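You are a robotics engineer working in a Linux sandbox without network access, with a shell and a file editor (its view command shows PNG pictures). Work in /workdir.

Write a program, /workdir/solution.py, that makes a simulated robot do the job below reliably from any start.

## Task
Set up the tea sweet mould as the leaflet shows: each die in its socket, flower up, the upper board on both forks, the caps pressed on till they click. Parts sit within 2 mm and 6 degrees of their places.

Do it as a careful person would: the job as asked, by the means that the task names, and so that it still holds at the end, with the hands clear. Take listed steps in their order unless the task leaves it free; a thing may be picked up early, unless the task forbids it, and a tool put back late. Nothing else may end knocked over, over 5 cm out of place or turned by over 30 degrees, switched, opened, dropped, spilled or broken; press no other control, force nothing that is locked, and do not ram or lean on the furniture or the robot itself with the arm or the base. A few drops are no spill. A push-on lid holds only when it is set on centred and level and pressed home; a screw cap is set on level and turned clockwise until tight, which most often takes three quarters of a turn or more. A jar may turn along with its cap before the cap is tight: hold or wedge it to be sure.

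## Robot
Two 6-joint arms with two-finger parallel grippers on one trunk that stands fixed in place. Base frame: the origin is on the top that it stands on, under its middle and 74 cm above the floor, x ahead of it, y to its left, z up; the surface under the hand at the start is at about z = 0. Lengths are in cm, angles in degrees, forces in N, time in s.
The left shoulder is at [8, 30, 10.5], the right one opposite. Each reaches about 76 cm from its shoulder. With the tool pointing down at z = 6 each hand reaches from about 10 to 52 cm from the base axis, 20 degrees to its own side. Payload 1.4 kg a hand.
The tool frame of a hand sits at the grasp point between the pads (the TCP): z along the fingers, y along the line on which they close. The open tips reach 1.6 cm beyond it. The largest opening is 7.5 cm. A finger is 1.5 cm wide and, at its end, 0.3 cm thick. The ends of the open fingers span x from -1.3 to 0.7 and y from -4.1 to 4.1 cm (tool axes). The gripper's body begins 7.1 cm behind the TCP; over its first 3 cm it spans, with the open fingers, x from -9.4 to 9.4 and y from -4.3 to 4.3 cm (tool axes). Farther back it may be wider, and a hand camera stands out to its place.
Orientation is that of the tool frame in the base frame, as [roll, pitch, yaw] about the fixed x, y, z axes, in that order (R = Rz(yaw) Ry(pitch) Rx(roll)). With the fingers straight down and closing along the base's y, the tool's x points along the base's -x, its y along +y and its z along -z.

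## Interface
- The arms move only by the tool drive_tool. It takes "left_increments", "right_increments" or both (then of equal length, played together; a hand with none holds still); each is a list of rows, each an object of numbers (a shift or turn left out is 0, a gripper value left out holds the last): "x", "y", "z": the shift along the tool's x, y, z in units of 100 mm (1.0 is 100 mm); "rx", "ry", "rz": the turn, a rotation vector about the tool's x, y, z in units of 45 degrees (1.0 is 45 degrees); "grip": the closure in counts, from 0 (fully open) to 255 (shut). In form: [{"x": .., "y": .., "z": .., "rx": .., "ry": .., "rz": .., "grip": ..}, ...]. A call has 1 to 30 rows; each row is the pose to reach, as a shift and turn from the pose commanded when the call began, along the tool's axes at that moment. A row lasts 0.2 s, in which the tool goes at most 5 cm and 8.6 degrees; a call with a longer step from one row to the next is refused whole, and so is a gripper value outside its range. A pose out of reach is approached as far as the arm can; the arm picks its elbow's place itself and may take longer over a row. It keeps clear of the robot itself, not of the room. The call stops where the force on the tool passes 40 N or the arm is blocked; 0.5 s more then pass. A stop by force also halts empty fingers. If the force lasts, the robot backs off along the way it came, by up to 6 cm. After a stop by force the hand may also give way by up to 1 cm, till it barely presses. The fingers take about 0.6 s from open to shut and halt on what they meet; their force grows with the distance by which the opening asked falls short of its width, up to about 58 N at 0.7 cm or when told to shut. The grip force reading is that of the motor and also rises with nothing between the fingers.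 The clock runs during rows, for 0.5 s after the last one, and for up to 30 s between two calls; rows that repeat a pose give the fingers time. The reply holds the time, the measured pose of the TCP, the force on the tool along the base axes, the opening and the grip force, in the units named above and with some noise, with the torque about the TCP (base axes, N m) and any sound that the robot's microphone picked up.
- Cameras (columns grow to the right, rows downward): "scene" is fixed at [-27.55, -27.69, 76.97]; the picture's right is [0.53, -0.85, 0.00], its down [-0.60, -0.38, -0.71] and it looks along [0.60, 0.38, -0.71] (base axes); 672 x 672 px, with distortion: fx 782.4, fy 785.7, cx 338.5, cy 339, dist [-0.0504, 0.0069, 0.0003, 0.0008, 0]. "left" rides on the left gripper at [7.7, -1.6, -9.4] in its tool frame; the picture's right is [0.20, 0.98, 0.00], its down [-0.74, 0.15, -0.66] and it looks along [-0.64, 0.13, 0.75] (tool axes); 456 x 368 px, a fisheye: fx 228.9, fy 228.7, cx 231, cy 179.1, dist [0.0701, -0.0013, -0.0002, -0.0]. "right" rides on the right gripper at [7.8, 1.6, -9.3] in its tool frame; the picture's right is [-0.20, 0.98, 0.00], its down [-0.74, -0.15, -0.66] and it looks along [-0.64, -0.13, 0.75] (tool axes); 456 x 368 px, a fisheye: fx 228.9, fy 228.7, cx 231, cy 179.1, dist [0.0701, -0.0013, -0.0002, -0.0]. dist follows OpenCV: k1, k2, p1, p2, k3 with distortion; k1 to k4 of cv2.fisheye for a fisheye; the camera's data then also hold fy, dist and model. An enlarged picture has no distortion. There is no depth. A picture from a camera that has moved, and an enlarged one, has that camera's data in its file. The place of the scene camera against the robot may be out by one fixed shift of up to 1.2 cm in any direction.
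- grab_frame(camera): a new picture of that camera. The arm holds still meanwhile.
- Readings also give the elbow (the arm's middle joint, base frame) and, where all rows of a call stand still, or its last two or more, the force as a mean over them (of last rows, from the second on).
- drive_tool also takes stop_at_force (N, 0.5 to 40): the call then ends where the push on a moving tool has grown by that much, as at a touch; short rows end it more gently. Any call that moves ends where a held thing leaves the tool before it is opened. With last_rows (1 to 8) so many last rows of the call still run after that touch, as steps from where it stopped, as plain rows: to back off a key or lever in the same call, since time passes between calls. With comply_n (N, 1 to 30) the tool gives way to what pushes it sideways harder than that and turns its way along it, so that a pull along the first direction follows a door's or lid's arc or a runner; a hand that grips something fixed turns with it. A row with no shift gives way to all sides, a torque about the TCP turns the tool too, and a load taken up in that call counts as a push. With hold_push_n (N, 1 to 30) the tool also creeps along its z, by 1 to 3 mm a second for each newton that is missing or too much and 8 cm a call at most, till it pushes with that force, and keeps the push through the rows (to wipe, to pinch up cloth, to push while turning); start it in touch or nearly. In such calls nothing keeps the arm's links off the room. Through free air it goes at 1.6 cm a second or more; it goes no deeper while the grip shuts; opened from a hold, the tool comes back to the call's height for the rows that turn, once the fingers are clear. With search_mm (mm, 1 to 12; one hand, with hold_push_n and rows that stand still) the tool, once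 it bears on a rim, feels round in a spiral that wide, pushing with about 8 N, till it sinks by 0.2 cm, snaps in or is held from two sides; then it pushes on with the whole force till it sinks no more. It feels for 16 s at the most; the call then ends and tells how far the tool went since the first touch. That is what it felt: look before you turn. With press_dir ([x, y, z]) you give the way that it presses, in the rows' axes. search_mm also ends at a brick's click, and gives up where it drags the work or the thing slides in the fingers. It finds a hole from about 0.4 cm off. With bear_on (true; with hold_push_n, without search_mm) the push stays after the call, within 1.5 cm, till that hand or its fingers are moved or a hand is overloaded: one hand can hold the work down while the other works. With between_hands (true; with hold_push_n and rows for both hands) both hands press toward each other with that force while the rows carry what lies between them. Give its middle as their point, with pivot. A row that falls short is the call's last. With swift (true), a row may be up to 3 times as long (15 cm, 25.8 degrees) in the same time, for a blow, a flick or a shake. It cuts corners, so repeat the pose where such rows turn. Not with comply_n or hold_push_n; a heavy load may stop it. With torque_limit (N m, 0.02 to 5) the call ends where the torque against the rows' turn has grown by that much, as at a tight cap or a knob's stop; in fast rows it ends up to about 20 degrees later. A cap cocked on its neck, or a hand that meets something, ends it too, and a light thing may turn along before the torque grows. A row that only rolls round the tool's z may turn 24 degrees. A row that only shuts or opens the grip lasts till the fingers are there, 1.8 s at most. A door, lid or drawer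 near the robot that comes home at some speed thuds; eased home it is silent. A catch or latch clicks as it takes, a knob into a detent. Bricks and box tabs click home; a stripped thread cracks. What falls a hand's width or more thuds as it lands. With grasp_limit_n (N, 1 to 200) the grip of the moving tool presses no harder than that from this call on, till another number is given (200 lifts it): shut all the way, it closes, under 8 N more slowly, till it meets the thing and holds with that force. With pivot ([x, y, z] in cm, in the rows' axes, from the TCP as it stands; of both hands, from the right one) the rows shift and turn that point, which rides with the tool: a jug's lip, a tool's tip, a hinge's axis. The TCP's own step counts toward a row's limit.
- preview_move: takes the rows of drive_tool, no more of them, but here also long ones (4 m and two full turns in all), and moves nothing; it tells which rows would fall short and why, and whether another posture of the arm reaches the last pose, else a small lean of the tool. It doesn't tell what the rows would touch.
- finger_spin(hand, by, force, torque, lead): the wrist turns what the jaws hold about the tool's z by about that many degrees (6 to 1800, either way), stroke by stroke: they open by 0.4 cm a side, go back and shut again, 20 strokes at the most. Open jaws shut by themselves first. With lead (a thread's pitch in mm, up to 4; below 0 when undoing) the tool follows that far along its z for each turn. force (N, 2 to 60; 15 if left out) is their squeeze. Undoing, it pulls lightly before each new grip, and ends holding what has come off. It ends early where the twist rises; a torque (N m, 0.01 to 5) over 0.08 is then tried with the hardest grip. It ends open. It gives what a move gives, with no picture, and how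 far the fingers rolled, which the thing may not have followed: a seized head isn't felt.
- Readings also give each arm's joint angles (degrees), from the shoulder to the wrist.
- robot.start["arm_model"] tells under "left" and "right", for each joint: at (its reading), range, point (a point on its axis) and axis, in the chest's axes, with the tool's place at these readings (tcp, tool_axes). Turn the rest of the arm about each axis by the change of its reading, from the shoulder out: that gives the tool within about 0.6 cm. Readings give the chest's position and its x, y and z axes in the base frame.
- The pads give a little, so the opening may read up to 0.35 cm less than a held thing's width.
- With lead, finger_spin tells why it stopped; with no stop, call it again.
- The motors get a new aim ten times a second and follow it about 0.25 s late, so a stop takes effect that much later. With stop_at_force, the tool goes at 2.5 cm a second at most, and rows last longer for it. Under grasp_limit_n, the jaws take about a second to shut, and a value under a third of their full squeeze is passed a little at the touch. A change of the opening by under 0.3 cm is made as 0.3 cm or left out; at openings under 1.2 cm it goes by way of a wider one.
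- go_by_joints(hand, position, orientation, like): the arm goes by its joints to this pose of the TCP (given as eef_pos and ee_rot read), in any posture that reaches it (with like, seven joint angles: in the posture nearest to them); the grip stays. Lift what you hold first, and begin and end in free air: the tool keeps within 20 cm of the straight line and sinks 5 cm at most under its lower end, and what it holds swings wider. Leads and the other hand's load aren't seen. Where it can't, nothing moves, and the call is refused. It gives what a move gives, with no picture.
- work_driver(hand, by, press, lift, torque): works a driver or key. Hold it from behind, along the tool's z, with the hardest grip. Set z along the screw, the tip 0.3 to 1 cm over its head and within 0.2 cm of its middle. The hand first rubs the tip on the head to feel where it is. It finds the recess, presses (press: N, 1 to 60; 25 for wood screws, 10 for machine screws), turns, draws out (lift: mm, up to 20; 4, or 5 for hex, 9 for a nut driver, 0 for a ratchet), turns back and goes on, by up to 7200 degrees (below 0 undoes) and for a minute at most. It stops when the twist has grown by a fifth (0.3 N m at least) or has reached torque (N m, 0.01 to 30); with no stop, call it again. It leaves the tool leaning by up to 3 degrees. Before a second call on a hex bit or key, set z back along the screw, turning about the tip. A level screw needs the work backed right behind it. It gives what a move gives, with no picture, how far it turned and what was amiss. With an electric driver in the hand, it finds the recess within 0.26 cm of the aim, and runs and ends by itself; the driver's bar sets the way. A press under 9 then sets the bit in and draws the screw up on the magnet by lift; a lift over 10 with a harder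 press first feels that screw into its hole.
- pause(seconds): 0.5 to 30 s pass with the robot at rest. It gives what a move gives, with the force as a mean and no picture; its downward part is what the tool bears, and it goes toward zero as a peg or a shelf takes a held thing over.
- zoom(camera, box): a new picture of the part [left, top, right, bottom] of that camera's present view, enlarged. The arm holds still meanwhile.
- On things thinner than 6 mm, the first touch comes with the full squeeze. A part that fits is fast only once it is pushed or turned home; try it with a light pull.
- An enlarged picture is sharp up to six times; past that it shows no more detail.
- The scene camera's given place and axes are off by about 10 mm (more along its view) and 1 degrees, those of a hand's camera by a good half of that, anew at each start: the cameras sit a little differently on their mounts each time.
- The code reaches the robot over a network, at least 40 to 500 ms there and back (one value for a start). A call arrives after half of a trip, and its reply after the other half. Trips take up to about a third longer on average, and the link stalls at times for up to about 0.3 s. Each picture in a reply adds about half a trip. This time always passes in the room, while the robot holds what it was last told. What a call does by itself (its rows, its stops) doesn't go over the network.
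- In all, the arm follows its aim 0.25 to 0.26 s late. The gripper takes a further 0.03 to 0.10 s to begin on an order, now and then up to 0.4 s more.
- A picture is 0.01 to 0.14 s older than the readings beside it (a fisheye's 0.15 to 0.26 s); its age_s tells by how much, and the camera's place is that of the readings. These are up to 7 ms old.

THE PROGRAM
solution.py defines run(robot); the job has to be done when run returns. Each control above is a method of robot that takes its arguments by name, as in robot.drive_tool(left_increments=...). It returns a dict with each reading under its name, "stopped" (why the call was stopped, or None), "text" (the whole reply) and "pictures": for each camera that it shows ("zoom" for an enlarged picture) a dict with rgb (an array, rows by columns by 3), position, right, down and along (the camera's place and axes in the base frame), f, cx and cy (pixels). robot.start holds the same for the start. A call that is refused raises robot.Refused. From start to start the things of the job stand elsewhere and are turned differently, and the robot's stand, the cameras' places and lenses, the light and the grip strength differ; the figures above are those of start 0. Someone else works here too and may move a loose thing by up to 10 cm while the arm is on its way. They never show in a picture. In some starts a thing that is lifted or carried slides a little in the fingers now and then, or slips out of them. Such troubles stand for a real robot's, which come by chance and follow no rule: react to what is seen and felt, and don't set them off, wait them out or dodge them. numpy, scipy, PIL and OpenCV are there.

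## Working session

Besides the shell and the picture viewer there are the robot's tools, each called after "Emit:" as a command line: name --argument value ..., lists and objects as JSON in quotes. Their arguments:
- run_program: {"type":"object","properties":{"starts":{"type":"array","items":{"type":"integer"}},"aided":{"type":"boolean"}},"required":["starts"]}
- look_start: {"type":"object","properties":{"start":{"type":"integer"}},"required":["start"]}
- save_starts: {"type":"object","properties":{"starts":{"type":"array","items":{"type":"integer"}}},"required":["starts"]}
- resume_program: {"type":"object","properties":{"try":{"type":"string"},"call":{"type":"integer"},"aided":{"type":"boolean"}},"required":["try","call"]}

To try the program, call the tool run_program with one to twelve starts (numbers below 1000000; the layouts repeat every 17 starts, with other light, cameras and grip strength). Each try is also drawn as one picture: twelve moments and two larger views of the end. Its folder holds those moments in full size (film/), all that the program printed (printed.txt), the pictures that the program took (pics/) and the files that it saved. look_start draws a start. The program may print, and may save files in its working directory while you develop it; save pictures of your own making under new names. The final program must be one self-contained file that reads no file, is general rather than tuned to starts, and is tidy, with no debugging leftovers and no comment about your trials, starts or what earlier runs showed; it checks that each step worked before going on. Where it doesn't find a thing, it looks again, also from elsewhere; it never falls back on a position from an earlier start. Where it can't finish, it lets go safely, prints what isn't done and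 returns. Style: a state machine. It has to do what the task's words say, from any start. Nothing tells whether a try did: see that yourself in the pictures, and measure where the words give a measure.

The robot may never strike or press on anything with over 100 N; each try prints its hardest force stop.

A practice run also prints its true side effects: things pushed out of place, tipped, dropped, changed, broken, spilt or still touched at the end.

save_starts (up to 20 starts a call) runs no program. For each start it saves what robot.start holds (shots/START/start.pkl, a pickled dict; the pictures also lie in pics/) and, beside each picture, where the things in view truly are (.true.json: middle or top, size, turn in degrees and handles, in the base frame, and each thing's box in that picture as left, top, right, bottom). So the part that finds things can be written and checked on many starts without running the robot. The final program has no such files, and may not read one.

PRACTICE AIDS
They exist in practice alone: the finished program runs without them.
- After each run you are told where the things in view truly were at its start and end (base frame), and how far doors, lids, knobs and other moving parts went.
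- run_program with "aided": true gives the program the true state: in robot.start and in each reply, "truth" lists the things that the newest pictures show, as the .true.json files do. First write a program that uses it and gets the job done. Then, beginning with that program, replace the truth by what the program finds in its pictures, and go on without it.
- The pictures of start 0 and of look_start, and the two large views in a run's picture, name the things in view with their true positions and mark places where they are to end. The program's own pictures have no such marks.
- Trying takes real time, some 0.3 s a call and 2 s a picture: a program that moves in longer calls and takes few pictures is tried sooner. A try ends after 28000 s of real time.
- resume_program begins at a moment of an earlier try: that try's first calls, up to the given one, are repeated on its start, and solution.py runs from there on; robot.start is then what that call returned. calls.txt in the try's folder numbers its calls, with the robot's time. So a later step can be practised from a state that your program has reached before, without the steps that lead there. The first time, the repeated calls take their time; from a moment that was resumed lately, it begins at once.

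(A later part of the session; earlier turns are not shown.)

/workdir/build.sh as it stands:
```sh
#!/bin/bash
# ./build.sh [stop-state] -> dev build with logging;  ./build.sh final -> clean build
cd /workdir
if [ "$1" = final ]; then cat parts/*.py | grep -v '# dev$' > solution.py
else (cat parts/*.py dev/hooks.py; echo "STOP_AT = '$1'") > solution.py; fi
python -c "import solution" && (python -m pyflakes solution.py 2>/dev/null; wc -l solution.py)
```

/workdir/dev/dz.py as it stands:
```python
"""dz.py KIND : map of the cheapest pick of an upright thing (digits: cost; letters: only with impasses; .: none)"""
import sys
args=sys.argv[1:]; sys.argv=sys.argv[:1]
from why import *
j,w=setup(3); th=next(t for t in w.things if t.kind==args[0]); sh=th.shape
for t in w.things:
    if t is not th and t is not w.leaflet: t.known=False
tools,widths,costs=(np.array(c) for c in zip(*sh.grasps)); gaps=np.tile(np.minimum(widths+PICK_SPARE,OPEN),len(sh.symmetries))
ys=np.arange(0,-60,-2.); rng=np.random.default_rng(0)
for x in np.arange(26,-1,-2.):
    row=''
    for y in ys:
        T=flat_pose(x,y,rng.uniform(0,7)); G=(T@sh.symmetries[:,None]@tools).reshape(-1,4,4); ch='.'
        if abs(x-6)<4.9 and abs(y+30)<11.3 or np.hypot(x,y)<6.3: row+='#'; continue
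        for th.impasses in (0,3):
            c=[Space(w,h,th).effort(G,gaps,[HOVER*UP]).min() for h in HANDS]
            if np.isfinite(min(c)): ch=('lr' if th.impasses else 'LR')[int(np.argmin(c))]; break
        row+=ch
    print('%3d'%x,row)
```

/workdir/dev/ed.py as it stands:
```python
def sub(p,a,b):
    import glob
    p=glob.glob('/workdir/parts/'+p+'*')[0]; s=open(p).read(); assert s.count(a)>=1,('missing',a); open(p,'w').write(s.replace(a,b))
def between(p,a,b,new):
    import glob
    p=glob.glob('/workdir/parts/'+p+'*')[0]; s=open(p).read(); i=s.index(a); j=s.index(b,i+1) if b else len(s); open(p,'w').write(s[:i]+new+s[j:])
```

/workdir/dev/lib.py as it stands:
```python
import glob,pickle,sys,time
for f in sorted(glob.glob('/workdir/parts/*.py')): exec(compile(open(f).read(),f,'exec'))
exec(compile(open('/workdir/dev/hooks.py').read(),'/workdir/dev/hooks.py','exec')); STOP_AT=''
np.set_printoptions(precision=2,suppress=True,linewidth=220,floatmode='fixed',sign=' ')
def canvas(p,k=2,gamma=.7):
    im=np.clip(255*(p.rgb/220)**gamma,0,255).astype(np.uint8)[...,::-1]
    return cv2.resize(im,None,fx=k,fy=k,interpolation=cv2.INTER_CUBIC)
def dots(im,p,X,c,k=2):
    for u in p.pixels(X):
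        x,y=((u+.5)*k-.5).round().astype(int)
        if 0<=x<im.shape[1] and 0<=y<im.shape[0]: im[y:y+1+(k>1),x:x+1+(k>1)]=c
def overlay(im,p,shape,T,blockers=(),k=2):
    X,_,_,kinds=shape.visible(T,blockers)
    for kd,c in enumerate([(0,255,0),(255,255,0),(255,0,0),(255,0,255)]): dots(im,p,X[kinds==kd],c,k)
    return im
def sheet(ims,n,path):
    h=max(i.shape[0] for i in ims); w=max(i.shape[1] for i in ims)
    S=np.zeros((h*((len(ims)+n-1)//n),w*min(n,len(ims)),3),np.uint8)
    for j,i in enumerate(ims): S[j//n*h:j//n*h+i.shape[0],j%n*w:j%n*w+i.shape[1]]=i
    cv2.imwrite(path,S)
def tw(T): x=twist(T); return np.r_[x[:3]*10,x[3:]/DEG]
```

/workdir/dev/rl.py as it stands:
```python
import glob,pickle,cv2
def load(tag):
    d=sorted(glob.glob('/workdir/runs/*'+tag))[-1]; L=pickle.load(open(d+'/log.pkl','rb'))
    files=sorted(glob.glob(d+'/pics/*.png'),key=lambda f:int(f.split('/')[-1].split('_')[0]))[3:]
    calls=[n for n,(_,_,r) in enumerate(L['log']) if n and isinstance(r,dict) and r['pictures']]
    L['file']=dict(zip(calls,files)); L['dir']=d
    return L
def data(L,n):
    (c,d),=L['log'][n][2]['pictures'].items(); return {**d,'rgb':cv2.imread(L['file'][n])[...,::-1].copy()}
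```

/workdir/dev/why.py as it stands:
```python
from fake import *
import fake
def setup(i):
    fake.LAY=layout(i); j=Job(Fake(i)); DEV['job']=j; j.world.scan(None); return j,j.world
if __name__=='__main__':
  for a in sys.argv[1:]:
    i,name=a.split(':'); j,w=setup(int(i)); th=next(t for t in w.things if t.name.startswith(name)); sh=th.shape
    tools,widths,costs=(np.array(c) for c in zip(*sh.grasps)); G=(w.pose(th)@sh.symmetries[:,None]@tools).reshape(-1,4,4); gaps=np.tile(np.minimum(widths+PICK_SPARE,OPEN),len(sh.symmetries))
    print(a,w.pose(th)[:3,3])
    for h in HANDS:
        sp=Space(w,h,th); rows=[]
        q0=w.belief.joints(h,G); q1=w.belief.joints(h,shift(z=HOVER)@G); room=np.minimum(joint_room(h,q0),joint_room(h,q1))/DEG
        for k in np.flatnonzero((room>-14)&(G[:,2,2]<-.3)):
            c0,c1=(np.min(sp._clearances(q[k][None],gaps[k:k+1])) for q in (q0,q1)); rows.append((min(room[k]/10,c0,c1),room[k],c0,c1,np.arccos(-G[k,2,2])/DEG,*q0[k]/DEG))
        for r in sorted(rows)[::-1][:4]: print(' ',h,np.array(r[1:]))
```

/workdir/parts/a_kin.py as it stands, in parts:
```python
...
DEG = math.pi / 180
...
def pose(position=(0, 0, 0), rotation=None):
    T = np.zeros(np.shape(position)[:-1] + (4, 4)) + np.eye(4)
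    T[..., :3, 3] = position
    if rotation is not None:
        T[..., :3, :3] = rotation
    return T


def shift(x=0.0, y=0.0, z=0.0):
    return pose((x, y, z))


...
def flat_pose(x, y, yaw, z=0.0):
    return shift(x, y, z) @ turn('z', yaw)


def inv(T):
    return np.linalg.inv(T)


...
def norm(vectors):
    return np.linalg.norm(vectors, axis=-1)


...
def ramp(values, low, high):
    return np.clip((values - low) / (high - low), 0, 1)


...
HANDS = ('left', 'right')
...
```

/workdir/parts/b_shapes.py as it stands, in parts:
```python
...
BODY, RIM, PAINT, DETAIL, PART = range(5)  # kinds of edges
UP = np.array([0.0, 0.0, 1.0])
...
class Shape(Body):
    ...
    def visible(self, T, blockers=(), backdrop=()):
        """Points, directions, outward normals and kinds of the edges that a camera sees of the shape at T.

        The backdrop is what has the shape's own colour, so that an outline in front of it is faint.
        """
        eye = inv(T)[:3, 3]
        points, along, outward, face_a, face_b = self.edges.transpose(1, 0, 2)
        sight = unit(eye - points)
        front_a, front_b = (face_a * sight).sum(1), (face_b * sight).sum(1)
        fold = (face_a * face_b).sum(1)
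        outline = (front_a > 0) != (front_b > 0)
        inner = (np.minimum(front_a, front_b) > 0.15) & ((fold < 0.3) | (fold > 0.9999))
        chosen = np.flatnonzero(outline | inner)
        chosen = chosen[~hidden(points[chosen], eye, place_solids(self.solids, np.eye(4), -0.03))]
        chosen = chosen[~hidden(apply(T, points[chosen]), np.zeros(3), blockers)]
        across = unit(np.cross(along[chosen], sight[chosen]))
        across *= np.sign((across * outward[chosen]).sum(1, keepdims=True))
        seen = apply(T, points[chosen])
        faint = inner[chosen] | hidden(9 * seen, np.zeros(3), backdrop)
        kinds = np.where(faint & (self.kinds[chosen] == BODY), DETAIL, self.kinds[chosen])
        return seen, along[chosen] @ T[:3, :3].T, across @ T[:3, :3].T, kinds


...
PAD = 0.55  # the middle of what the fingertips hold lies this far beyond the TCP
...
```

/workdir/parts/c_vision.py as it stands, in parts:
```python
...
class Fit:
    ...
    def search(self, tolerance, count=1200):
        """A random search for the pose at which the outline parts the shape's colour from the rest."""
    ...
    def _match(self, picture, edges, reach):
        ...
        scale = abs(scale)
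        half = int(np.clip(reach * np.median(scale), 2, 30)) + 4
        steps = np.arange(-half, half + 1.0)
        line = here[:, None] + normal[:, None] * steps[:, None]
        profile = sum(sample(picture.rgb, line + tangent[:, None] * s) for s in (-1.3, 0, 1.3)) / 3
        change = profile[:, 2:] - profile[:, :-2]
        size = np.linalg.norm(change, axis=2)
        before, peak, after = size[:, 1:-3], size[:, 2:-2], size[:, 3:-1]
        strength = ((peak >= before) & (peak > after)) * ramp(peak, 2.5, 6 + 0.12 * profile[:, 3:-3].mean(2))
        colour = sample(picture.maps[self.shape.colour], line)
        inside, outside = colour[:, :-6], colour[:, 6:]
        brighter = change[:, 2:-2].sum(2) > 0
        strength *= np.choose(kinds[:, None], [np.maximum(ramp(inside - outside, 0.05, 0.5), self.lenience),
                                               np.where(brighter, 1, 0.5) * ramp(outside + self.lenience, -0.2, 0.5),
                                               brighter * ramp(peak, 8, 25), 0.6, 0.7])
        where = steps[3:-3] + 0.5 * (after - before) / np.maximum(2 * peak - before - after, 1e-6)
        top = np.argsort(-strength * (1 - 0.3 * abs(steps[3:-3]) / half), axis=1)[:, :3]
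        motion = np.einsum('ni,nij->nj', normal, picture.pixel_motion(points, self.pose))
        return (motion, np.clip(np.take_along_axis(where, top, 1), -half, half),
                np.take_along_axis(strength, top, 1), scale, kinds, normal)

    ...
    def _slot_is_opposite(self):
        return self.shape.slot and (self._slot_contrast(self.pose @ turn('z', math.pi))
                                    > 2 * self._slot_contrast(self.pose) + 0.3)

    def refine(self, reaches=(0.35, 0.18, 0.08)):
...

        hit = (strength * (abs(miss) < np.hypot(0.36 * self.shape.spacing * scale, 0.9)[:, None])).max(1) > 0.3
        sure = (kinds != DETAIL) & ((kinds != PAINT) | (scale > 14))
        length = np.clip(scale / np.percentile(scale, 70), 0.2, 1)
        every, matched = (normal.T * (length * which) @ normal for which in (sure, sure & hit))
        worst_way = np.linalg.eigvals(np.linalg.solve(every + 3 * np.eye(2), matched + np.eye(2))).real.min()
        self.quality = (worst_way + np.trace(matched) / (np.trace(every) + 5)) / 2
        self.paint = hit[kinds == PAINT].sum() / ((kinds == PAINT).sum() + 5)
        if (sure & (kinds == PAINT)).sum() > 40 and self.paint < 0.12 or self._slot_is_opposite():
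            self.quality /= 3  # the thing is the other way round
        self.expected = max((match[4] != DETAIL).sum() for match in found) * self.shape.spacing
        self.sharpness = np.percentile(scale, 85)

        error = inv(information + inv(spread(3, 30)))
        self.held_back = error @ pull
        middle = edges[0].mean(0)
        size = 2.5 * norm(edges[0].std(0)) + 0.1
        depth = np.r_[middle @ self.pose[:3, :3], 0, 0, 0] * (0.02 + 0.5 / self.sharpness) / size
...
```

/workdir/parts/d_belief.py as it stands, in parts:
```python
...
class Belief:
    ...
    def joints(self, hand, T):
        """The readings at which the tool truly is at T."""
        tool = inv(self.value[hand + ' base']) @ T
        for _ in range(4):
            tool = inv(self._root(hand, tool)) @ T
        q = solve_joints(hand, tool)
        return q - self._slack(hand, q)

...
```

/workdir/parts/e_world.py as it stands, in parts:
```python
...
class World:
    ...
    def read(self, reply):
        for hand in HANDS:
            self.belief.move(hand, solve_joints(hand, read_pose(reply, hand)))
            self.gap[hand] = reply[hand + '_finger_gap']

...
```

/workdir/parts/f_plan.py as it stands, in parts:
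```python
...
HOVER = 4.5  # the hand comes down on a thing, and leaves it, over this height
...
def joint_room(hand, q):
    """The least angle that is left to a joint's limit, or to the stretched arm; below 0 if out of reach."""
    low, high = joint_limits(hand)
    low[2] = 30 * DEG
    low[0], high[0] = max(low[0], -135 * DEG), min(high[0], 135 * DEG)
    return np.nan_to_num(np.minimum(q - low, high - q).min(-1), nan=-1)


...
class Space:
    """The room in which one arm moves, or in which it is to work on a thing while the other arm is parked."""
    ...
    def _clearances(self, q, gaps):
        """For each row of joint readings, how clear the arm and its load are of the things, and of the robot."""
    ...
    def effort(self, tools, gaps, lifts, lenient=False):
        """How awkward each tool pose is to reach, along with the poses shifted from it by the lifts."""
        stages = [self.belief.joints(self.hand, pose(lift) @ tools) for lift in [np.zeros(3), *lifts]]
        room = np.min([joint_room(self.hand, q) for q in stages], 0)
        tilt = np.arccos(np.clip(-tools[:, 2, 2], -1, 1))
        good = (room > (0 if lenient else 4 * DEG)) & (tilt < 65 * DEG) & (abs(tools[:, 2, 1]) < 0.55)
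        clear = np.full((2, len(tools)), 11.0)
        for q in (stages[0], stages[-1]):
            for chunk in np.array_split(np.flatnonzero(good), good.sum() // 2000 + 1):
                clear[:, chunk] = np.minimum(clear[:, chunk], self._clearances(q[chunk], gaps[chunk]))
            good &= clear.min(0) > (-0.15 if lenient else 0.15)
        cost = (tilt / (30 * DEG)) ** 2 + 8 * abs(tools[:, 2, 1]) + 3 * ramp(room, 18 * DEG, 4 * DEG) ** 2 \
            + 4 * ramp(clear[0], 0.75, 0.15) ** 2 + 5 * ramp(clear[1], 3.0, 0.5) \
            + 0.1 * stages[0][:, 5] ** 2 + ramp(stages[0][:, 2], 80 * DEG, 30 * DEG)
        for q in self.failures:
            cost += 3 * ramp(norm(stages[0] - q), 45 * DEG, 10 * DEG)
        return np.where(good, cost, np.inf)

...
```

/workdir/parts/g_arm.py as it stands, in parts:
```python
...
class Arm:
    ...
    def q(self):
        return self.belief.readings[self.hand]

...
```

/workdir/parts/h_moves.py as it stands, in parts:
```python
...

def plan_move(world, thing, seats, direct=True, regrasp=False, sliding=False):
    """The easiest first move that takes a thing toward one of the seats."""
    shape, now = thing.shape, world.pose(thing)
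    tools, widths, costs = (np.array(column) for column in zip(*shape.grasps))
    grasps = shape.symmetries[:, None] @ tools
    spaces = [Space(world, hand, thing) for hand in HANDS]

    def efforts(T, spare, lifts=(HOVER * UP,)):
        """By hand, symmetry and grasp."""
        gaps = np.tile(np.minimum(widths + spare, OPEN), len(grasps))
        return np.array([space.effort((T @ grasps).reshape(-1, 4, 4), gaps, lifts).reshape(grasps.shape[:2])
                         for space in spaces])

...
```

```bash
cd /workdir/dev; cat > dz2.py <<'EOF'
import sys
sys.argv=sys.argv[:1]
from why import *
j,w=setup(3); th=next(t for t in w.things if t.kind=='cap'); sh=th.shape; th.impasses=3
for t in w.things:
    if t is not th and t is not w.leaflet: t.known=False
tools,widths,costs=(np.array(c) for c in zip(*sh.grasps))
for x,y,spare in ((13,-27.5,1.8),(12,-30,1.8),(12,-30,1.0),(11,-28,1.0)):
    gaps=np.tile(widths+spare,len(sh.symmetries))
    G=(flat_pose(x,y,0)@sh.symmetries[:,None]@tools).reshape(-1,4,4); print(x,y,spare)
    for h in HANDS:
        sp=Space(w,h,th); q0=w.belief.joints(h,G); q1=w.belief.joints(h,shift(z=HOVER)@G); r0,r1=joint_room(h,q0)/DEG,joint_room(h,q1)/DEG
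        k=np.flatnonzero((np.minimum(r0,r1)>-8)&(G[:,2,2]<-.1)&np.isfinite(q0+q1).all(1))
        c0=np.array(sp._clearances(q0[k],gaps[k])); c1=np.array(sp._clearances(q1[k],gaps[k]))
        s=np.min([r0[k]/10,r1[k]/10,*c0,*c1],0)
        for i in np.argsort(-s)[:2]: print('  ',h,'room',np.r_[r0[k[i]],r1[k[i]]],'clear',c0[:,i],c1[:,i],'tilt %.0f'%(np.arccos(-G[k[i],2,2])/DEG),(q0[k[i]]/DEG).round().astype(int))
EOF
python dz2.py
```

```text
13 -27.5 1.8
   left room [ 27.60  18.98] clear [ 0.71  0.03] [ 5.00  0.28] tilt 50 [-74  54  58  38  42  49]
   left room [-2.42 -2.42] clear [ 0.67  0.82] [ 5.00  1.07] tilt 30 [ -72   57   54   54   26 -120]
   right room [ 21.51   9.15] clear [ 0.09  0.51] [ 4.59 -0.03] tilt 35 [-13   6 141  66 -10  14]
   right room [ 20.66   8.63] clear [ 0.09 -0.13] [ 4.59  0.29] tilt 35 [ -3   8 138  67  -7  10]
12 -30 1.8
   left room [-4.73 -4.73] clear [ 0.09 -0.53] [ 4.59 -0.53] tilt 35 [ -73   62   47   52   31 -123]
   left room [-5.41 -5.41] clear [-0.79 -0.51] [ 3.71 -0.51] tilt 40 [ -72   60   54   45   35 -123]
   right room [ 21.40   8.71] clear [ 0.09 -0.75] [ 4.59 -0.67] tilt 35 [-32   5 143  67  -8  11]
   right room [ 20.34   8.00] clear [-0.79 -0.64] [ 3.71 -0.71] tilt 40 [-32  11 141  68  -8  10]
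12 -30 1.0
   left room [-4.73 -4.73] clear [ 0.09 -0.34] [ 4.59 -0.34] tilt 35 [ -73   62   47   52   31 -123]
   left room [-5.41 -5.41] clear [-0.79 -0.32] [ 3.71 -0.32] tilt 40 [ -72   60   54   45   35 -123]
   right room [ 21.40   8.71] clear [ 0.09 -0.75] [ 4.59 -0.58] tilt 35 [-32   5 143  67  -8  11]
   right room [ 20.34   8.00] clear [-0.79 -0.64] [ 3.71 -0.62] tilt 40 [-32  11 141  68  -8  10]
11 -28 1.0
   left room [-5.18 -5.18] clear [ 0.09 -0.57] [ 4.59 -0.26] tilt 35 [ -73   54   61   45   30 -123]
   left room [-5.84 -5.84] clear [-0.79 -0.55] [ 3.71 -0.24] tilt 40 [ -72   53   67   39   35 -124]
   right room [ 20.85   8.15] clear [-0.79 -1.08] [ 3.71 -1.13] tilt 40 [-17   9 143  67  -8  10]
   right room [ 22.66   9.60] clear [ 0.68 -1.32] [ 5.00 -1.21] tilt 25 [ -3  -8 147  65  -5  11]
```

```bash
cd /workdir/dev; cat > e1.py <<'EOF'
from ed import *
sub('h', '''def plan_move(world''', '''def grasps_of(world, thing):
    """Tool poses, widths and costs. Once no move has been found for the thing, they are turned a little at random."""
    tools, widths, costs = (np.array(column) for column in zip(*thing.shape.grasps))
    turns = world.random.uniform(-2.5, 2.5, (len(tools), 3)) * min(thing.impasses, 3) * DEG
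    turns = pose(0 * turns + PAD * UP, Rotation.from_rotvec(turns).as_matrix())
    return tools @ turns @ shift(z=-PAD), widths, costs


def plan_move(world''')
sub('h', '''    tools, widths, costs = (np.array(column) for column in zip(*shape.grasps))
''', '''    tools, widths, costs = grasps_of(world, thing)
''')
sub('f', "good = (room > (0 if lenient else 4 * DEG)) & (tilt < 65 * DEG) & (abs(tools[:, 2, 1]) < 0.55)",
 "good = room > (0 if lenient else 4 * DEG * self.caution ** 2)\n        good &= (tilt < 65 * DEG) & (abs(tools[:, 2, 1]) < 0.55)")
EOF
python e1.py; cd ..; ./build.sh; cd dev; python - <<'EOF'
s=open('dz.py').read()
s=s.replace("for th.impasses in (0,3):\n","for th.impasses in (0,1,2,3,4,5,6,7):\n            G=(T@sh.symmetries[:,None]@grasps_of(w,th)[0]).reshape(-1,4,4)\n")
s=s.replace("('lr' if th.impasses else 'LR')[int(np.argmin(c))]","str(th.impasses) if th.impasses else '-'").replace("np.arange(26,-1,-2.)","np.arange(22,5,-1. if args[0]=='cap' else -2.)")
open('dz.py','w').write(s)
EOF
(python dz.py cap > /tmp/1; python dz.py square >/tmp/2) & (python dz.py fork > /tmp/3; python dz.py diamond > /tmp/4); wait; paste <(tail -11 /tmp/1) /tmp/2 /tmp/3 /tmp/4
```

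```text
2270 solution.py
 16 ------------------------------	 22 ------------------------------	 22 ------------------------------	 22 ------------------------------
 15 ------------------------------	 20 ------------------------------	 20 ------------------------------	 20 ------------------------------
 14 ---------------21-------------	 18 ------------------------------	 18 ------------------------------	 18 ------------------------------
 13 --------------2.411-----------	 16 ------------------------------	 16 ----------------4-------------	 16 ------------------------------
 12 --------------.....-----------	 14 --------------2122------------	 14 --------------1.--------------	 14 ---------------3.-------------
 11 ------------1......2----------	 12 ------------1-2....-----------	 12 ------------.-2..2-.2---------	 12 ------------......21----------
 10 ----------###########---------	 10 ----------###########---------	 10 ----------###########---------	 10 ----------###########---------
  9 ----------###########---------	  8 ---------.###########---------	  8 ----------###########---------	  8 ----------###########.--------
  8 ----------###########---------	  6 #.-------5###########.--------	  6 #--2-----2###########.--------	  6 #12------4###########---------
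  7 ---------1###########---------			
  6 #1-------1###########---------			
```

```bash
cd /workdir/dev; ls *.py | tr '\n' ' '; sed -n 1,40p refit.py 2>/dev/null | cut -c1-220; cd ..; cat runs/03*/notes.txt runs/023*/notes.txt | grep -E "(track|first) .* die " | awk '{for(i=1;i<=NF;i++) if($i ~ /^q0\.[0-3]/) print}' | cut -c1-110 | head -20
```

```text
an1.py an2.py bc.py bc2.py bc3.py cal1.py cal2.py cal3.py cm.py col.py col2.py dz.py dz2.py e1.py e2.py e3.py ed.py exp1.py exp10.py exp11.py exp2.py exp3.py exp4.py exp7.py exp8.py exp9.py exp_common.py ext.py fake.py fing0.py fing1.py fv.py hooks.py k1.py k2.py kin0.py lag.py lag2.py lag3.py lag4.py lag5.py lag6.py lf0.py lf1.py lib.py maps.py meas0.py meas1.py meas2.py meas3.py mv.py oor.py pic.py pv.py pv2.py pv3.py pv4.py rep.py rep2.py rep3.py rep4.py rep5.py rep6.py rep7.py rep8.py rf.py rl.py sb.py sc.py sl.py st.py stiff.py t1.py t10.py t11.py t3.py t4.py t5.py t6.py t7.py t8.py t9.py tl.py top.py tops.py tops2.py v1.py v2.py v3.py v4.py var1.py var2.py var3.py wall.py why.py 65 86s   first diamond die left F57 q0.00 p0.00 e28 s67 [0.0 0.0 0.0 0.0 0.0 0.0]
65 86s track diamond die left 0.00 F58 q0.00 p0.00 e28 s67 [0.0 0.0 0.0 0.0 0.0 0.0]
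64 112s   first hexagonal die left F57 q0.00 p0.00 e31 s72 [0.0 0.0 0.0 0.0 0.0 0.0]
64 112s track hexagonal die left 0.00 F58 q0.00 p0.00 e31 s72 [0.0 0.0 0.0 0.0 0.0 0.0]
80 128s   first square die right F67 q0.00 p0.00 e27 s77 [0.0 0.0 0.0 0.0 0.0 0.0]
80 128s track square die right 35.91 F68 q0.02 p0.11 e19 s66 [14.9 -30.7 0.3 0.3 1.5 10.5]
213 276s   first diamond die left F127 q0.33 p0.31 e15 s46 [-0.9 -0.4 0.8 1.5 0.5 2.8]
168 235s   first square die left F129 q0.36 p0.28 e18 s43 [-0.9 -0.2 -1.4 0.2 -0.1 -0.4]
254 370s   first oval die right F168 q0.34 p0.25 e26 s37 [-0.4 -0.7 -0.5 -3.1 0.8 -0.7]
263 376s   first oval die right F174 q0.32 p0.25 e27 s43 [-0.7 -0.8 -0.5 -3.1 1.4 -0.2]
272 382s   first oval die right F180 q0.29 p0.20 e27 s43 [-0.3 -0.6 -0.1 -3.1 1.0 -0.8]
279 387s   first oval die right F186 q0.31 p0.21 e26 s37 [-0.4 -0.7 -0.4 -3.6 0.7 -1.3]
286 395s   first oval die right F194 q0.36 p0.24 e27 s36 [-0.7 -1.0 -0.5 -3.5 1.4 -0.9]
294 407s   first oval die right F201 q0.17 p0.00 e3 s40 [-1.5 -0.4 0.2 1.3 -0.7 0.4]
302 412s   first oval die right F207 q0.14 p0.00 e5 s39 [-1.7 -0.3 0.1 1.0 -0.9 0.8]
141 205s   first square die left F116 q0.00 p0.00 e27 s67 [0.0 0.0 0.0 0.0 0.0 0.0]
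141 205s track square die left 0.00 F117 q0.00 p0.00 e27 s67 [0.0 0.0 0.0 0.0 0.0 0.0]
29 39s   first oval die left F19 q0.27 p0.21 e38 s44 [1.0 -1.6 -0.3 0.8 2.3 1.4]
30 39s   first hexagonal die left F21 q0.28 p0.22 e31 s36 [-2.7 2.6 2.7 -0.3 -1.5 0.3]
80 121s   first oval die left F65 q0.38 p0.22 e38 s63 [-2.4 5.4 1.8 6.0 0.3 -0.6]
```

```bash
cd /workdir/dev; cat rf.py | cut -c1-260; cat fv.py | head -8 | cut -c1-200
```

```text
"""rf.py RUN PATTERN : redo logged 'track' fits with the present code"""
from lib import *
from rl import *
import re
def redo(L,r,**k):
    P=[Picture(data(L,int(c.split('_')[0])),r['table']) for c in r['calls']]
    sh=Assembly(SHAPES['lower'],[(SHAPES[a],b) for a,b in r['parts']]) if r.get('parts') else SHAPES[r['kind']]
    f=Fit(sh,P,r['guess'],r['doubt'],r['blockers'],r['backdrop'],k.get('lenience',r.get('lenience',0.5*(sh.colour!='yellow'))))
    if k.get('search'): f.search(.4)
    return f.refine()
if __name__=='__main__':
  for tag in sys.argv[2:]:
    L=load(tag); out=[]
    for r in L['refit']:
        if re.search(sys.argv[1],r['line']): out.append('%s>%.0f'%(re.search(r' q0\.(\d\d)',r['line'])[1],100*redo(L,r).quality))
    print(tag,' '.join(out))
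"""fv.py RUN F1 F2 ... : overlay logged fits (F12 = first picture, F12r = last picture) or plain pictures (by call number); -> /tmp/a.png"""
import sys,glob,pickle,cv2,numpy as np
import os; os.system('rm -f /tmp/a.png'); from rl import load; L=load(sys.argv[1]); ims=[]; S=456
for a in sys.argv[2:]:
    if a[0]=='s': S=int(a[1:]); continue
    if a[0]=='F': call,u,k=L['fits'][int(a[1:].rstrip('r'))][-1 if a[-1]=='r' else 0]; f=L['file'][int(call.split('_')[0])]
    else: f=L['file'][int(a)]; u=k=[]
    im=cv2.imread(f); z=S/im.shape[1]; im=cv2.resize((255*(im/255)**.65).astype(np.uint8),None,fx=z,fy=z,interpolation=cv2.INTER_CUBIC)
```

```bash
cd /workdir/dev; cat > e1.py <<'EOF'
from ed import *
sub('c', """        strength = ((peak >= before) & (peak > after)) * ramp(peak, 2.5, 6 + 0.12 * profile[:, 3:-3].mean(2))
""", """        level = profile[:, 3:-3].mean(2)
        strength = ((peak >= before) & (peak > after)) * ramp(peak, 2.5, 6 + 0.12 * level)
""")
sub('c', "brighter * ramp(peak, 8, 25), 0.6, 0.7])", "brighter * ramp(peak / np.clip(level, 15, 50), 0.16, 0.5), 0.6, 0.7])")
sub('c', """        if (sure & (kinds == PAINT)).sum() > 40 and self.paint < 0.12 or self._slot_is_opposite():
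""", """        blank = PAINT in self.shape.kinds and (sure & (kinds == PAINT)).sum() > 40 and self.paint < 0.12
        if blank or self._slot_is_opposite():
""")
EOF
python e1.py; cd ..; ./build.sh; cd dev; python rf.py 'track lower.* q0\.[0-7]' 030_start111 030_start121;  python rf.py '(track|first).* die .* q0\.[1-7]' 030_start111 030_start121; ../n 121 | grep -E "MOVED|WIGGLED|INSERTED|PLAN|SETBACK" | cut -c1-110 | head -40
```

```text
2272 solution.py
030_start111 79>79 19>67 66>81 16>51 79>80 79>80 75>75 71>71 71>71 70>69
030_start121 71>47 79>79 76>76 77>77 79>79 79>80 75>75 75>75 76>75 71>71 48>49 55>55
030_start111 74>74 79>79 74>74 79>79 77>77 79>78 78>78 74>74 73>73 73>73 74>75 73>73 73>74 71>71 72>72
030_start121 60>60 61>60 75>75 67>67 66>66 70>70 71>71 76>81 77>82 77>81 74>78 36>39 57>65 34>38 41>54 32>31 49>51 29>32 49>53 31>37 46>55 63>63 63>63 36>38 53>49 66>66 65>66 17>17 59>58 14>14 58>63 61>65 61>65 55>60 52>57 52>57 72>72
50 71s   MOVED leaflet
86 115s PLAN round die left 1.36 round die 20.00
113 150s INSERTED round die [-0.8 -0.5 1.2 0.0 0.0 0.2]
118 156s PLAN hexagonal die right 1.78 hexagonal die 10.01
145 200s INSERTED hexagonal die [-0.2 0.0 0.9 -0.0 0.1 0.0]
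150 206s PLAN square die left 2.61 square die 24.99
168 235s   MOVED square die
175 243s INSERTED square die [-1.1 -0.4 0.5 0.1 0.3 0.1]
180 248s PLAN diamond die right 4.53 diamond die 20.00
207 300s INSERTED diamond die [-0.4 -0.2 0.7 0.1 0.3 0.1]
212 306s PLAN oval die left 5.00 oval die 35.01
231 337s   MOVED oval die
245 356s INSERTED oval die [6.0 4.3 12.5 1.0 -1.5 -0.4]
248 363s   MOVED lower board
248 363s WIGGLED oval die [4.4 5.4 12.0 0.7 -1.2 -0.2]
281 387s INSERTED oval die [5.4 4.2 12.3 1.1 -1.6 -0.1]
284 395s   MOVED lower board
288 395s WIGGLED oval die [0.8 7.1 11.5 1.1 -0.7 0.6]
302 412s   MOVED oval die
330 437s INSERTED oval die [0.1 0.1 7.4 -0.4 0.7 0.1]
333 445s   MOVED lower board
337 445s WIGGLED oval die [-0.7 -0.6 -0.1 -0.7 1.2 -0.3]
346 452s PLAN fork 2 right 0.86 fork by the diamond die 0.07
379 497s INSERTED fork by the diamond die [-0.1 -0.4 0.7 0.3 0.1 -0.2]
385 505s PLAN fork 1 right 10.28 table 0.04
411 543s PLAN fork 1 right 1.16 fork by the round die 15.01
443 586s INSERTED fork by the round die [0.7 -0.0 0.4 -0.1 -0.1 -0.2]
462 605s PLAN upper board right 3.33 upper board 4.97
515 656s INSERTED upper board [-0.4 -0.5 0.0 -0.1 -0.0 0.0]
534 687s PLAN cap 1 right 0.08 cap by the diamond die 5.00
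557 717s INSERTED cap by the diamond die [-0.1 -0.2 0.9 0.0 -0.3 0.3]
563 726s PLAN cap 2 right 0.75 cap by the round die 15.00
585 752s INSERTED cap by the round die [0.5 -0.1 1.3 -0.3 -0.3 0.1]
```

```bash
cd /workdir; ./n 121 | awk '$1>=222 && $1<=248' | grep -v -E "STATE|first" | cut -c1-130; cd dev; python fv.py 030_start121 s330 $(../n 121 | awk '$1>=226 && $1<=264' | grep -E "track oval" | grep -o "F[0-9][0-9]*" | head -8)
```

```text
223 323s track oval die left 0.85 F151 q0.86 p0.64 e39 s72 [0.8 -0.0 -0.4 -0.1 -0.4 -0.2]
223 323s grasp error [-1.7 -0.5 -1.9 -0.0 -0.2 0.0]
224 325s grasp error [-0.2 -0.6 -0.6 0.0 -0.1 0.2]
225 327s gap 3.62 3.75
228 330s track oval die left 0.38 F152 q0.84 p0.60 e32 s72 [-0.3 0.0 -0.1 -0.2 -0.5 -0.8]
228 330s in hand [-1.4 0.3 -1.2 0.1 0.4 0.5]
228 330s travel left 4 [-53.1 41.2 56.1 53.4 17.3 26.3]
231 337s track lower board left 1.96 F153 q0.92 p0.91 e114 s30 [0.1 -0.2 0.5 -0.1 0.2 0.2]
231 337s track oval die left 15.43 F155 q0.87 p0.00 e11 s46 [5.6 -0.6 1.3 4.7 -11.4 -26.8]
231 337s   MOVED oval die
233 346s   nudge 0.13 [-1.2 -0.4 -1.4 -0.1 0.4 -0.0]
234 347s   nudge 0.11 [-0.6 -0.7 -1.5 -0.1 0.4 -0.1]
235 349s   nudge 0.16 [0.8 -1.2 -0.8 -0.2 0.0 -0.4]
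237 349s track lower board left 3.11 F156 q0.88 p0.00 e95 s40 [0.5 -0.3 1.2 0.5 -0.3 0.2]
237 349s track oval die left 0.97 F157 q0.89 p0.00 e8 s44 [0.2 -0.0 -0.1 0.5 -1.6 -1.3]
237 349s align 0.12 [0.3 -0.7 -1.9 -0.7 1.1 -1.2]
238 351s   nudge 0.14 [-0.3 1.3 -0.9 0.1 0.3 0.2]
239 352s   nudge 0.10 [0.1 -0.9 -0.9 -0.1 -0.0 0.2]
240 353s   nudge 0.16 [0.5 -1.4 -0.8 -0.0 0.0 -0.3]
242 353s track lower board left 2.39 F158 q0.87 p0.00 e96 s39 [-0.1 0.0 0.3 0.4 -0.1 0.1]
242 353s track oval die left 0.58 F159 q0.90 p0.00 e8 s44 [0.1 -0.1 -0.1 0.2 -0.8 -0.8]
242 353s align 0.15 [0.4 -1.2 -1.1 -0.2 0.4 -0.6]
245 356s track lower board left 2.42 F160 q0.90 p0.00 e94 s42 [-0.2 -0.1 -0.3 0.3 0.0 0.2]
245 356s track oval die left 0.64 F161 q0.88 p0.00 e10 s44 [0.2 0.0 -0.1 0.2 -0.7 -0.9]
245 356s INSERTED oval die [6.0 4.3 12.5 1.0 -1.5 -0.4]
248 363s track lower board left 5.27 F163 q0.89 p0.00 e90 s43 [-0.6 -1.6 -1.1 0.3 0.3 -0.2]
248 363s   MOVED lower board
248 363s track oval die left 0.36 F164 q0.91 p0.00 e9 s44 [0.1 0.0 -0.0 0.2 -0.4 -0.3]
248 363s WIGGLED oval die [4.4 5.4 12.0 0.7 -1.2 -0.2]
```

View /tmp/a.png

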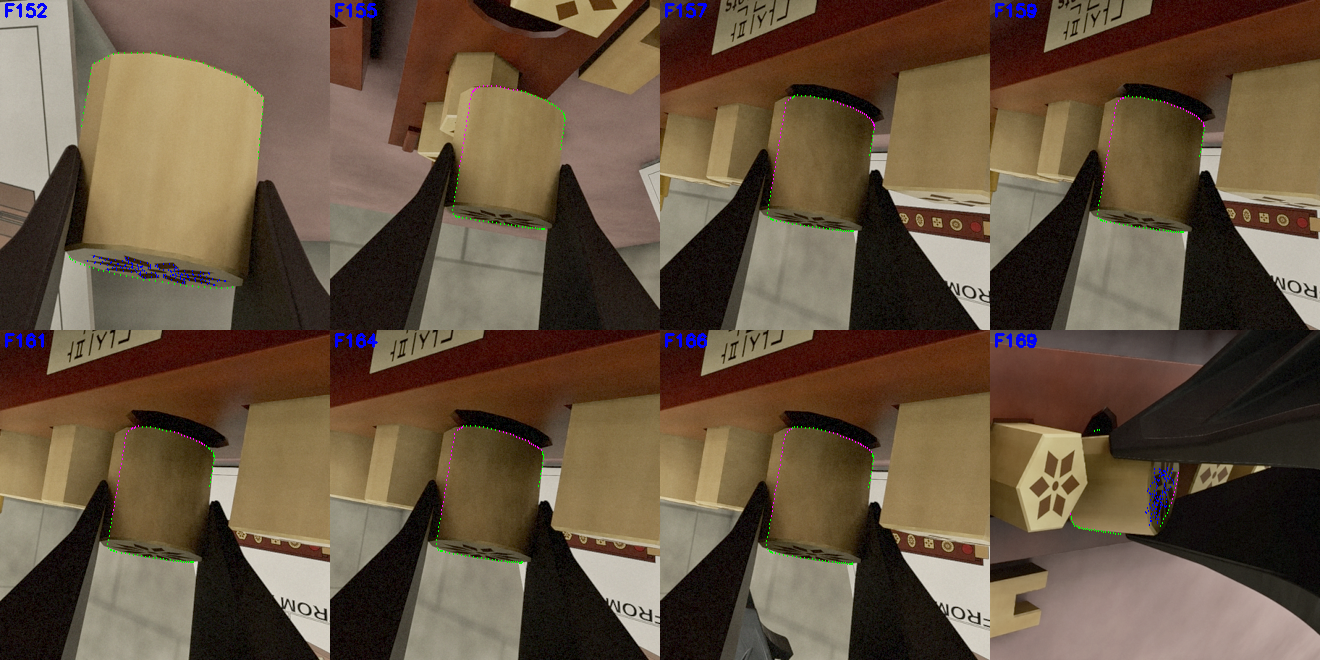

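```bash
cd /workdir; ./n 121 | grep -E " F154 "; cd dev; python rf.py ' F15[45] ' 030_start121; python - <<'EOF'
import glob,re
# all 'MOVED' of things in the hand, with the first and the final fit
for f in sorted(glob.glob('../runs/0[23][0-9]_*/notes.txt')):
    if not re.search('/0(22|23|27|28|30)_',f): continue
    L=open(f).read().split('\n'); st=''
    for i,l in enumerate(L):
        if 'STATE' in l: st=l.split()[-1]
        if 'MOVED' in l and 'leaflet' not in l and 'lower' not in l and st in('carry','insert'):
            t=L[i-1]; a=L[i-2]
            print(f[8:20],st,l.split('MOVED')[1],re.search(r'F\d+ q\S+ p\S+',a)[0] if 'first' in a else '', '>',re.search(r'\S+ F\d+ q\S+ p\S+',t)[0],t[t.index('['):])
EOF
```

```text
231 337s   first oval die left F154 q0.57 p0.42 e29 s44 [0.0 0.1 0.0 -0.1 0.3 -0.1]
030_start121 57>65 87>65
022_start43/ carry  round die F97 q0.86 p0.71 > 10.79 F98 q0.87 p0.72 [-0.1 -0.2 -4.2 -0.0 -0.0 0.2]
022_start49/ carry  fork 1 F188 q0.69 p0.00 > 4.72 F189 q0.71 p0.00 [-1.9 -3.1 0.9 -1.1 -0.6 -1.9]
022_start49/ insert  fork 1 F191 q0.70 p0.00 > 4.53 F192 q0.72 p0.00 [1.5 1.2 -0.3 0.4 1.0 3.3]
022_start49/ insert  fork 1 F202 q0.26 p0.00 > 5.57 F203 q0.84 p0.00 [1.4 3.9 -1.9 -0.7 -1.1 -2.5]
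023_start36/ carry  diamond die F153 q0.94 p0.94 > 5.45 F154 q0.94 p0.94 [0.3 0.8 -2.1 1.3 -0.6 0.6]
023_start37/ carry  upper board F213 q0.42 p0.00 > 25.19 F214 q0.98 p0.00 [-1.2 0.1 -4.8 0.3 3.8 -0.0]
023_start50/ insert  hexagonal die F101 q0.91 p0.87 > 5.35 F102 q0.92 p0.88 [-0.1 -0.0 -1.7 0.7 -0.2 0.0]
023_start51/ carry  upper board F223 q0.76 p0.00 > 13.34 F224 q0.83 p0.00 [-0.2 0.4 -7.2 1.2 0.9 -0.1]
023_start52/ carry  upper board F205 q0.86 p0.00 > 11.40 F206 q0.86 p0.00 [-0.5 0.1 -5.7 0.2 -0.8 0.1]
023_start55/ carry  upper board F199 q0.71 p0.00 > 18.03 F200 q0.97 p0.00 [-0.1 -0.1 -6.4 -0.2 0.2 -0.0]
027_start11/ carry  square die F51 q0.98 p0.96 > 5.44 F52 q0.98 p0.96 [0.5 -0.1 -2.2 -0.0 -1.9 0.1]
027_start11/ insert  upper board F200 q0.97 p0.00 > 10.55 F201 q0.96 p0.00 [-0.7 0.2 -3.2 0.4 0.2 -0.2]
027_start9/n carry  square die F72 q0.97 p0.93 > 10.03 F73 q0.97 p0.93 [-0.2 -0.6 -3.8 0.1 0.2 0.4]
028_start9/n carry  hexagonal die F104 q0.83 p0.70 > 8.73 F105 q0.83 p0.68 [0.2 0.0 -3.0 -0.6 -0.6 0.2]
028_start9/n carry  oval die F120 q0.86 p0.00 > 4.90 F121 q0.86 p0.00 [0.3 2.0 -2.5 -6.9 -1.6 -2.7]
030_start114 carry  diamond die F129 q0.95 p0.92 > 8.13 F130 q0.95 p0.91 [0.7 0.7 -3.5 0.9 -0.9 0.1]
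030_start116 insert  cap 1 F240 q0.88 p0.00 > 6.65 F241 q0.88 p0.00 [-1.6 -0.5 1.3 -2.1 9.5 -1.4]
030_start116 insert  cap 1 F256 q0.54 p0.00 > 6.21 F257 q0.88 p0.00 [-1.1 -0.3 -0.2 -2.3 13.4 -4.1]
030_start118 insert  diamond die F127 q0.33 p0.31 > 12.67 F128 q0.88 p0.84 [-2.4 -2.9 3.4 -0.7 0.8 -0.0]
030_start121 carry  square die F129 q0.36 p0.28 > 16.94 F130 q0.92 p0.83 [-0.1 -0.1 -6.1 0.1 -1.0 -0.2]
030_start121 carry  oval die F154 q0.57 p0.42 > 15.43 F155 q0.87 p0.00 [5.6 -0.6 1.3 4.7 -11.4 -26.8]
030_start121 insert  oval die F207 q0.14 p0.00 > 18.95 F208 q0.89 p0.00 [-6.0 -0.4 0.9 -4.9 13.7 27.8]
```

```bash
cd /workdir/dev; python - <<'EOF'
import glob,re,pickle,numpy as np
R=[]
for f in sorted(glob.glob('../runs/0[23][0-9]_*/log.pkl')):
    if not re.search('/0(22|23|27|28|30)_',f): continue
    for r in pickle.load(open(f,'rb'))['refit'] or []:
        m=re.search(r'(track|first) .* die .* q(\S+) p(\S+) e(\S+) s(\S+)',r['line'])
        if m and float(m[2])>.5 and float(m[5])>25:
            e=np.linalg.inv(r['pose'])[:3,3]-(0,0,4); R.append((e[2]/np.linalg.norm(e),float(m[3]),float(m[2])))
R=np.array(R)
for a,b in zip((0,.15,.2,.25,.3,.35,.4,.5),(.15,.2,.25,.3,.35,.4,.5,1)):
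    k=R[(R[:,0]>a)&(R[:,0]<=b)]
    if len(k): print(a,len(k),np.percentile(k[:,1],[5,50]).round(2),np.percentile(k[:,2],[5,50]).round(2))
EOF
```

```text
0 14 [0. 0.] [0.74 0.86]
0.15 38 [0.35 0.6 ] [0.56 0.76]
0.2 36 [0.42 0.68] [0.54 0.78]
0.25 10 [0.76 0.84] [0.86 0.9 ]
0.3 38 [0.54 0.68] [0.64 0.84]
0.35 46 [0.53 0.82] [0.68 0.89]
0.4 250 [0.6  0.86] [0.75 0.91]
0.5 1235 [0.66 0.92] [0.87 0.95]
```

```bash
cd /workdir/dev; cat > e1.py <<'EOF'
from ed import *
sub('b', """        inner = (np.minimum(front_a, front_b) > 0.15) & ((fold < 0.3) | (fold > 0.9999))
""", """        facing = np.minimum(front_a, front_b) > np.where(self.kinds == PAINT, 0.27, 0.15)
        inner = facing & ((fold < 0.3) | (fold > 0.9999))
""")
EOF
python e1.py; cd ..; ./build.sh; cd dev; python rf.py '(track|first).* die .* q0\.[1-7]' 030_start121; cd ..; cat runs/02[23]*/notes.txt runs/030*/notes.txt | grep -E "SETBACK" | cut -d' ' -f4- | cut -c1-70 | sed -E 's/(round|square|oval|hexagonal|diamond) die/X/; s/row [0-9]+/row/' | sort | uniq -c | sort -rn
```

```text
2273 solution.py
030_start121 60>60 61>60 75>75 67>67 66>83 70>70 71>71 76>81 77>82 77>81 74>78 36>39 57>90 34>38 41>54 32>31 49>51 29>32 49>53 31>37 46>55 63>63 63>63 36>38 53>49 66>66 65>66 17>17 59>58 14>14 58>84 61>84 61>84 55>71 52>72 52>72 72>72
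     11 the cap 2 can't be reached
      6 the X is not where it was
      4 the fork by the X is not in its place
      3 stopped in row (left hand): the held thing left the tool; the comman
      2 the upper board is not where it was
      2 the lower board is not where it was
      1 the fork 1 is not where it was
      1 the cap 2 is not where it was
      1 stopped in row (right hand): the held thing left the tool; the comma
      1 a pose was out of reach
```

```bash
cd /workdir; for f in runs/02[23]*/notes.txt runs/030*/notes.txt; do grep -E "INSERTED fork|JUDGED fork|SETBACK the fork by|PLAN fork" $f | grep -B2 -A3 "SETBACK" | cut -c1-100 | sed "s|^|${f:5:12} |"; done | head -30
```

```text
022_start47/ 312 426s INSERTED fork by the round die [1.2 0.3 0.7 -0.4 -0.0 -0.1]
022_start47/ 317 431s JUDGED fork by the round die True 1.05 [1.5 0.3 0.8 -0.5 -0.1 -0.0]
022_start47/ 317 431s SETBACK the fork by the round die is not in its place
022_start47/ 327 442s JUDGED fork by the round die True 0.34 [0.5 0.2 0.2 -0.8 -0.0 -0.0]
022_start47/ 336 460s JUDGED fork by the diamond die True 0.61 [0.9 -0.1 0.1 0.1 -0.1 -0.4]
022_start47/ 411 545s JUDGED fork by the round die None 0.34 [0.5 0.2 0.1 -0.1 -0.0 -0.0]
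023_start39/ 359 525s INSERTED fork by the round die [0.8 0.1 0.7 0.4 0.1 -0.1]
023_start39/ 368 534s JUDGED fork by the round die True 1.33 [1.9 -0.1 0.3 -0.4 0.2 -0.5]
023_start39/ 368 534s SETBACK the fork by the round die is not in its place
023_start39/ 382 560s JUDGED fork by the round die True 1.32 [1.8 -0.1 0.3 -0.5 0.1 -0.5]
023_start39/ 392 585s JUDGED fork by the diamond die True 0.41 [0.6 0.2 0.1 -0.0 0.1 -0.2]
023_start39/ 392 585s PLAN fork 2 left 0.81 fork by the round die 10.15
023_start51/ 229 281s INSERTED fork by the diamond die [1.6 -0.2 0.9 -0.3 -0.3 -0.1]
023_start51/ 234 286s JUDGED fork by the diamond die True 1.12 [1.6 -0.2 0.8 0.3 -0.5 -0.1]
023_start51/ 234 286s SETBACK the fork by the diamond die is not in its place
023_start51/ 251 312s JUDGED fork by the diamond die True 0.75 [1.0 -0.0 0.2 0.4 -0.4 -0.1]
023_start51/ 251 312s PLAN fork 1 left 14.04 fork by the round die 50.02
023_start51/ 335 400s INSERTED fork by the round die [0.8 -0.4 0.3 -0.1 0.0 0.5]
030_start114 315 489s INSERTED fork by the diamond die [1.3 -1.0 0.9 -0.1 0.1 0.0]
030_start114 321 498s JUDGED fork by the diamond die True 1.15 [1.6 -0.9 0.8 0.6 -0.5 -0.2]
030_start114 321 498s SETBACK the fork by the diamond die is not in its place
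030_start114 333 518s JUDGED fork by the round die True 0.41 [0.6 0.5 0.1 -0.1 0.1 -0.2]
030_start114 338 526s JUDGED fork by the diamond die True 0.23 [0.1 -0.7 0.1 0.7 -0.3 -0.1]
030_start114 407 606s JUDGED fork by the round die True 0.21 [0.3 0.3 0.1 -0.1 0.1 -0.3]
```

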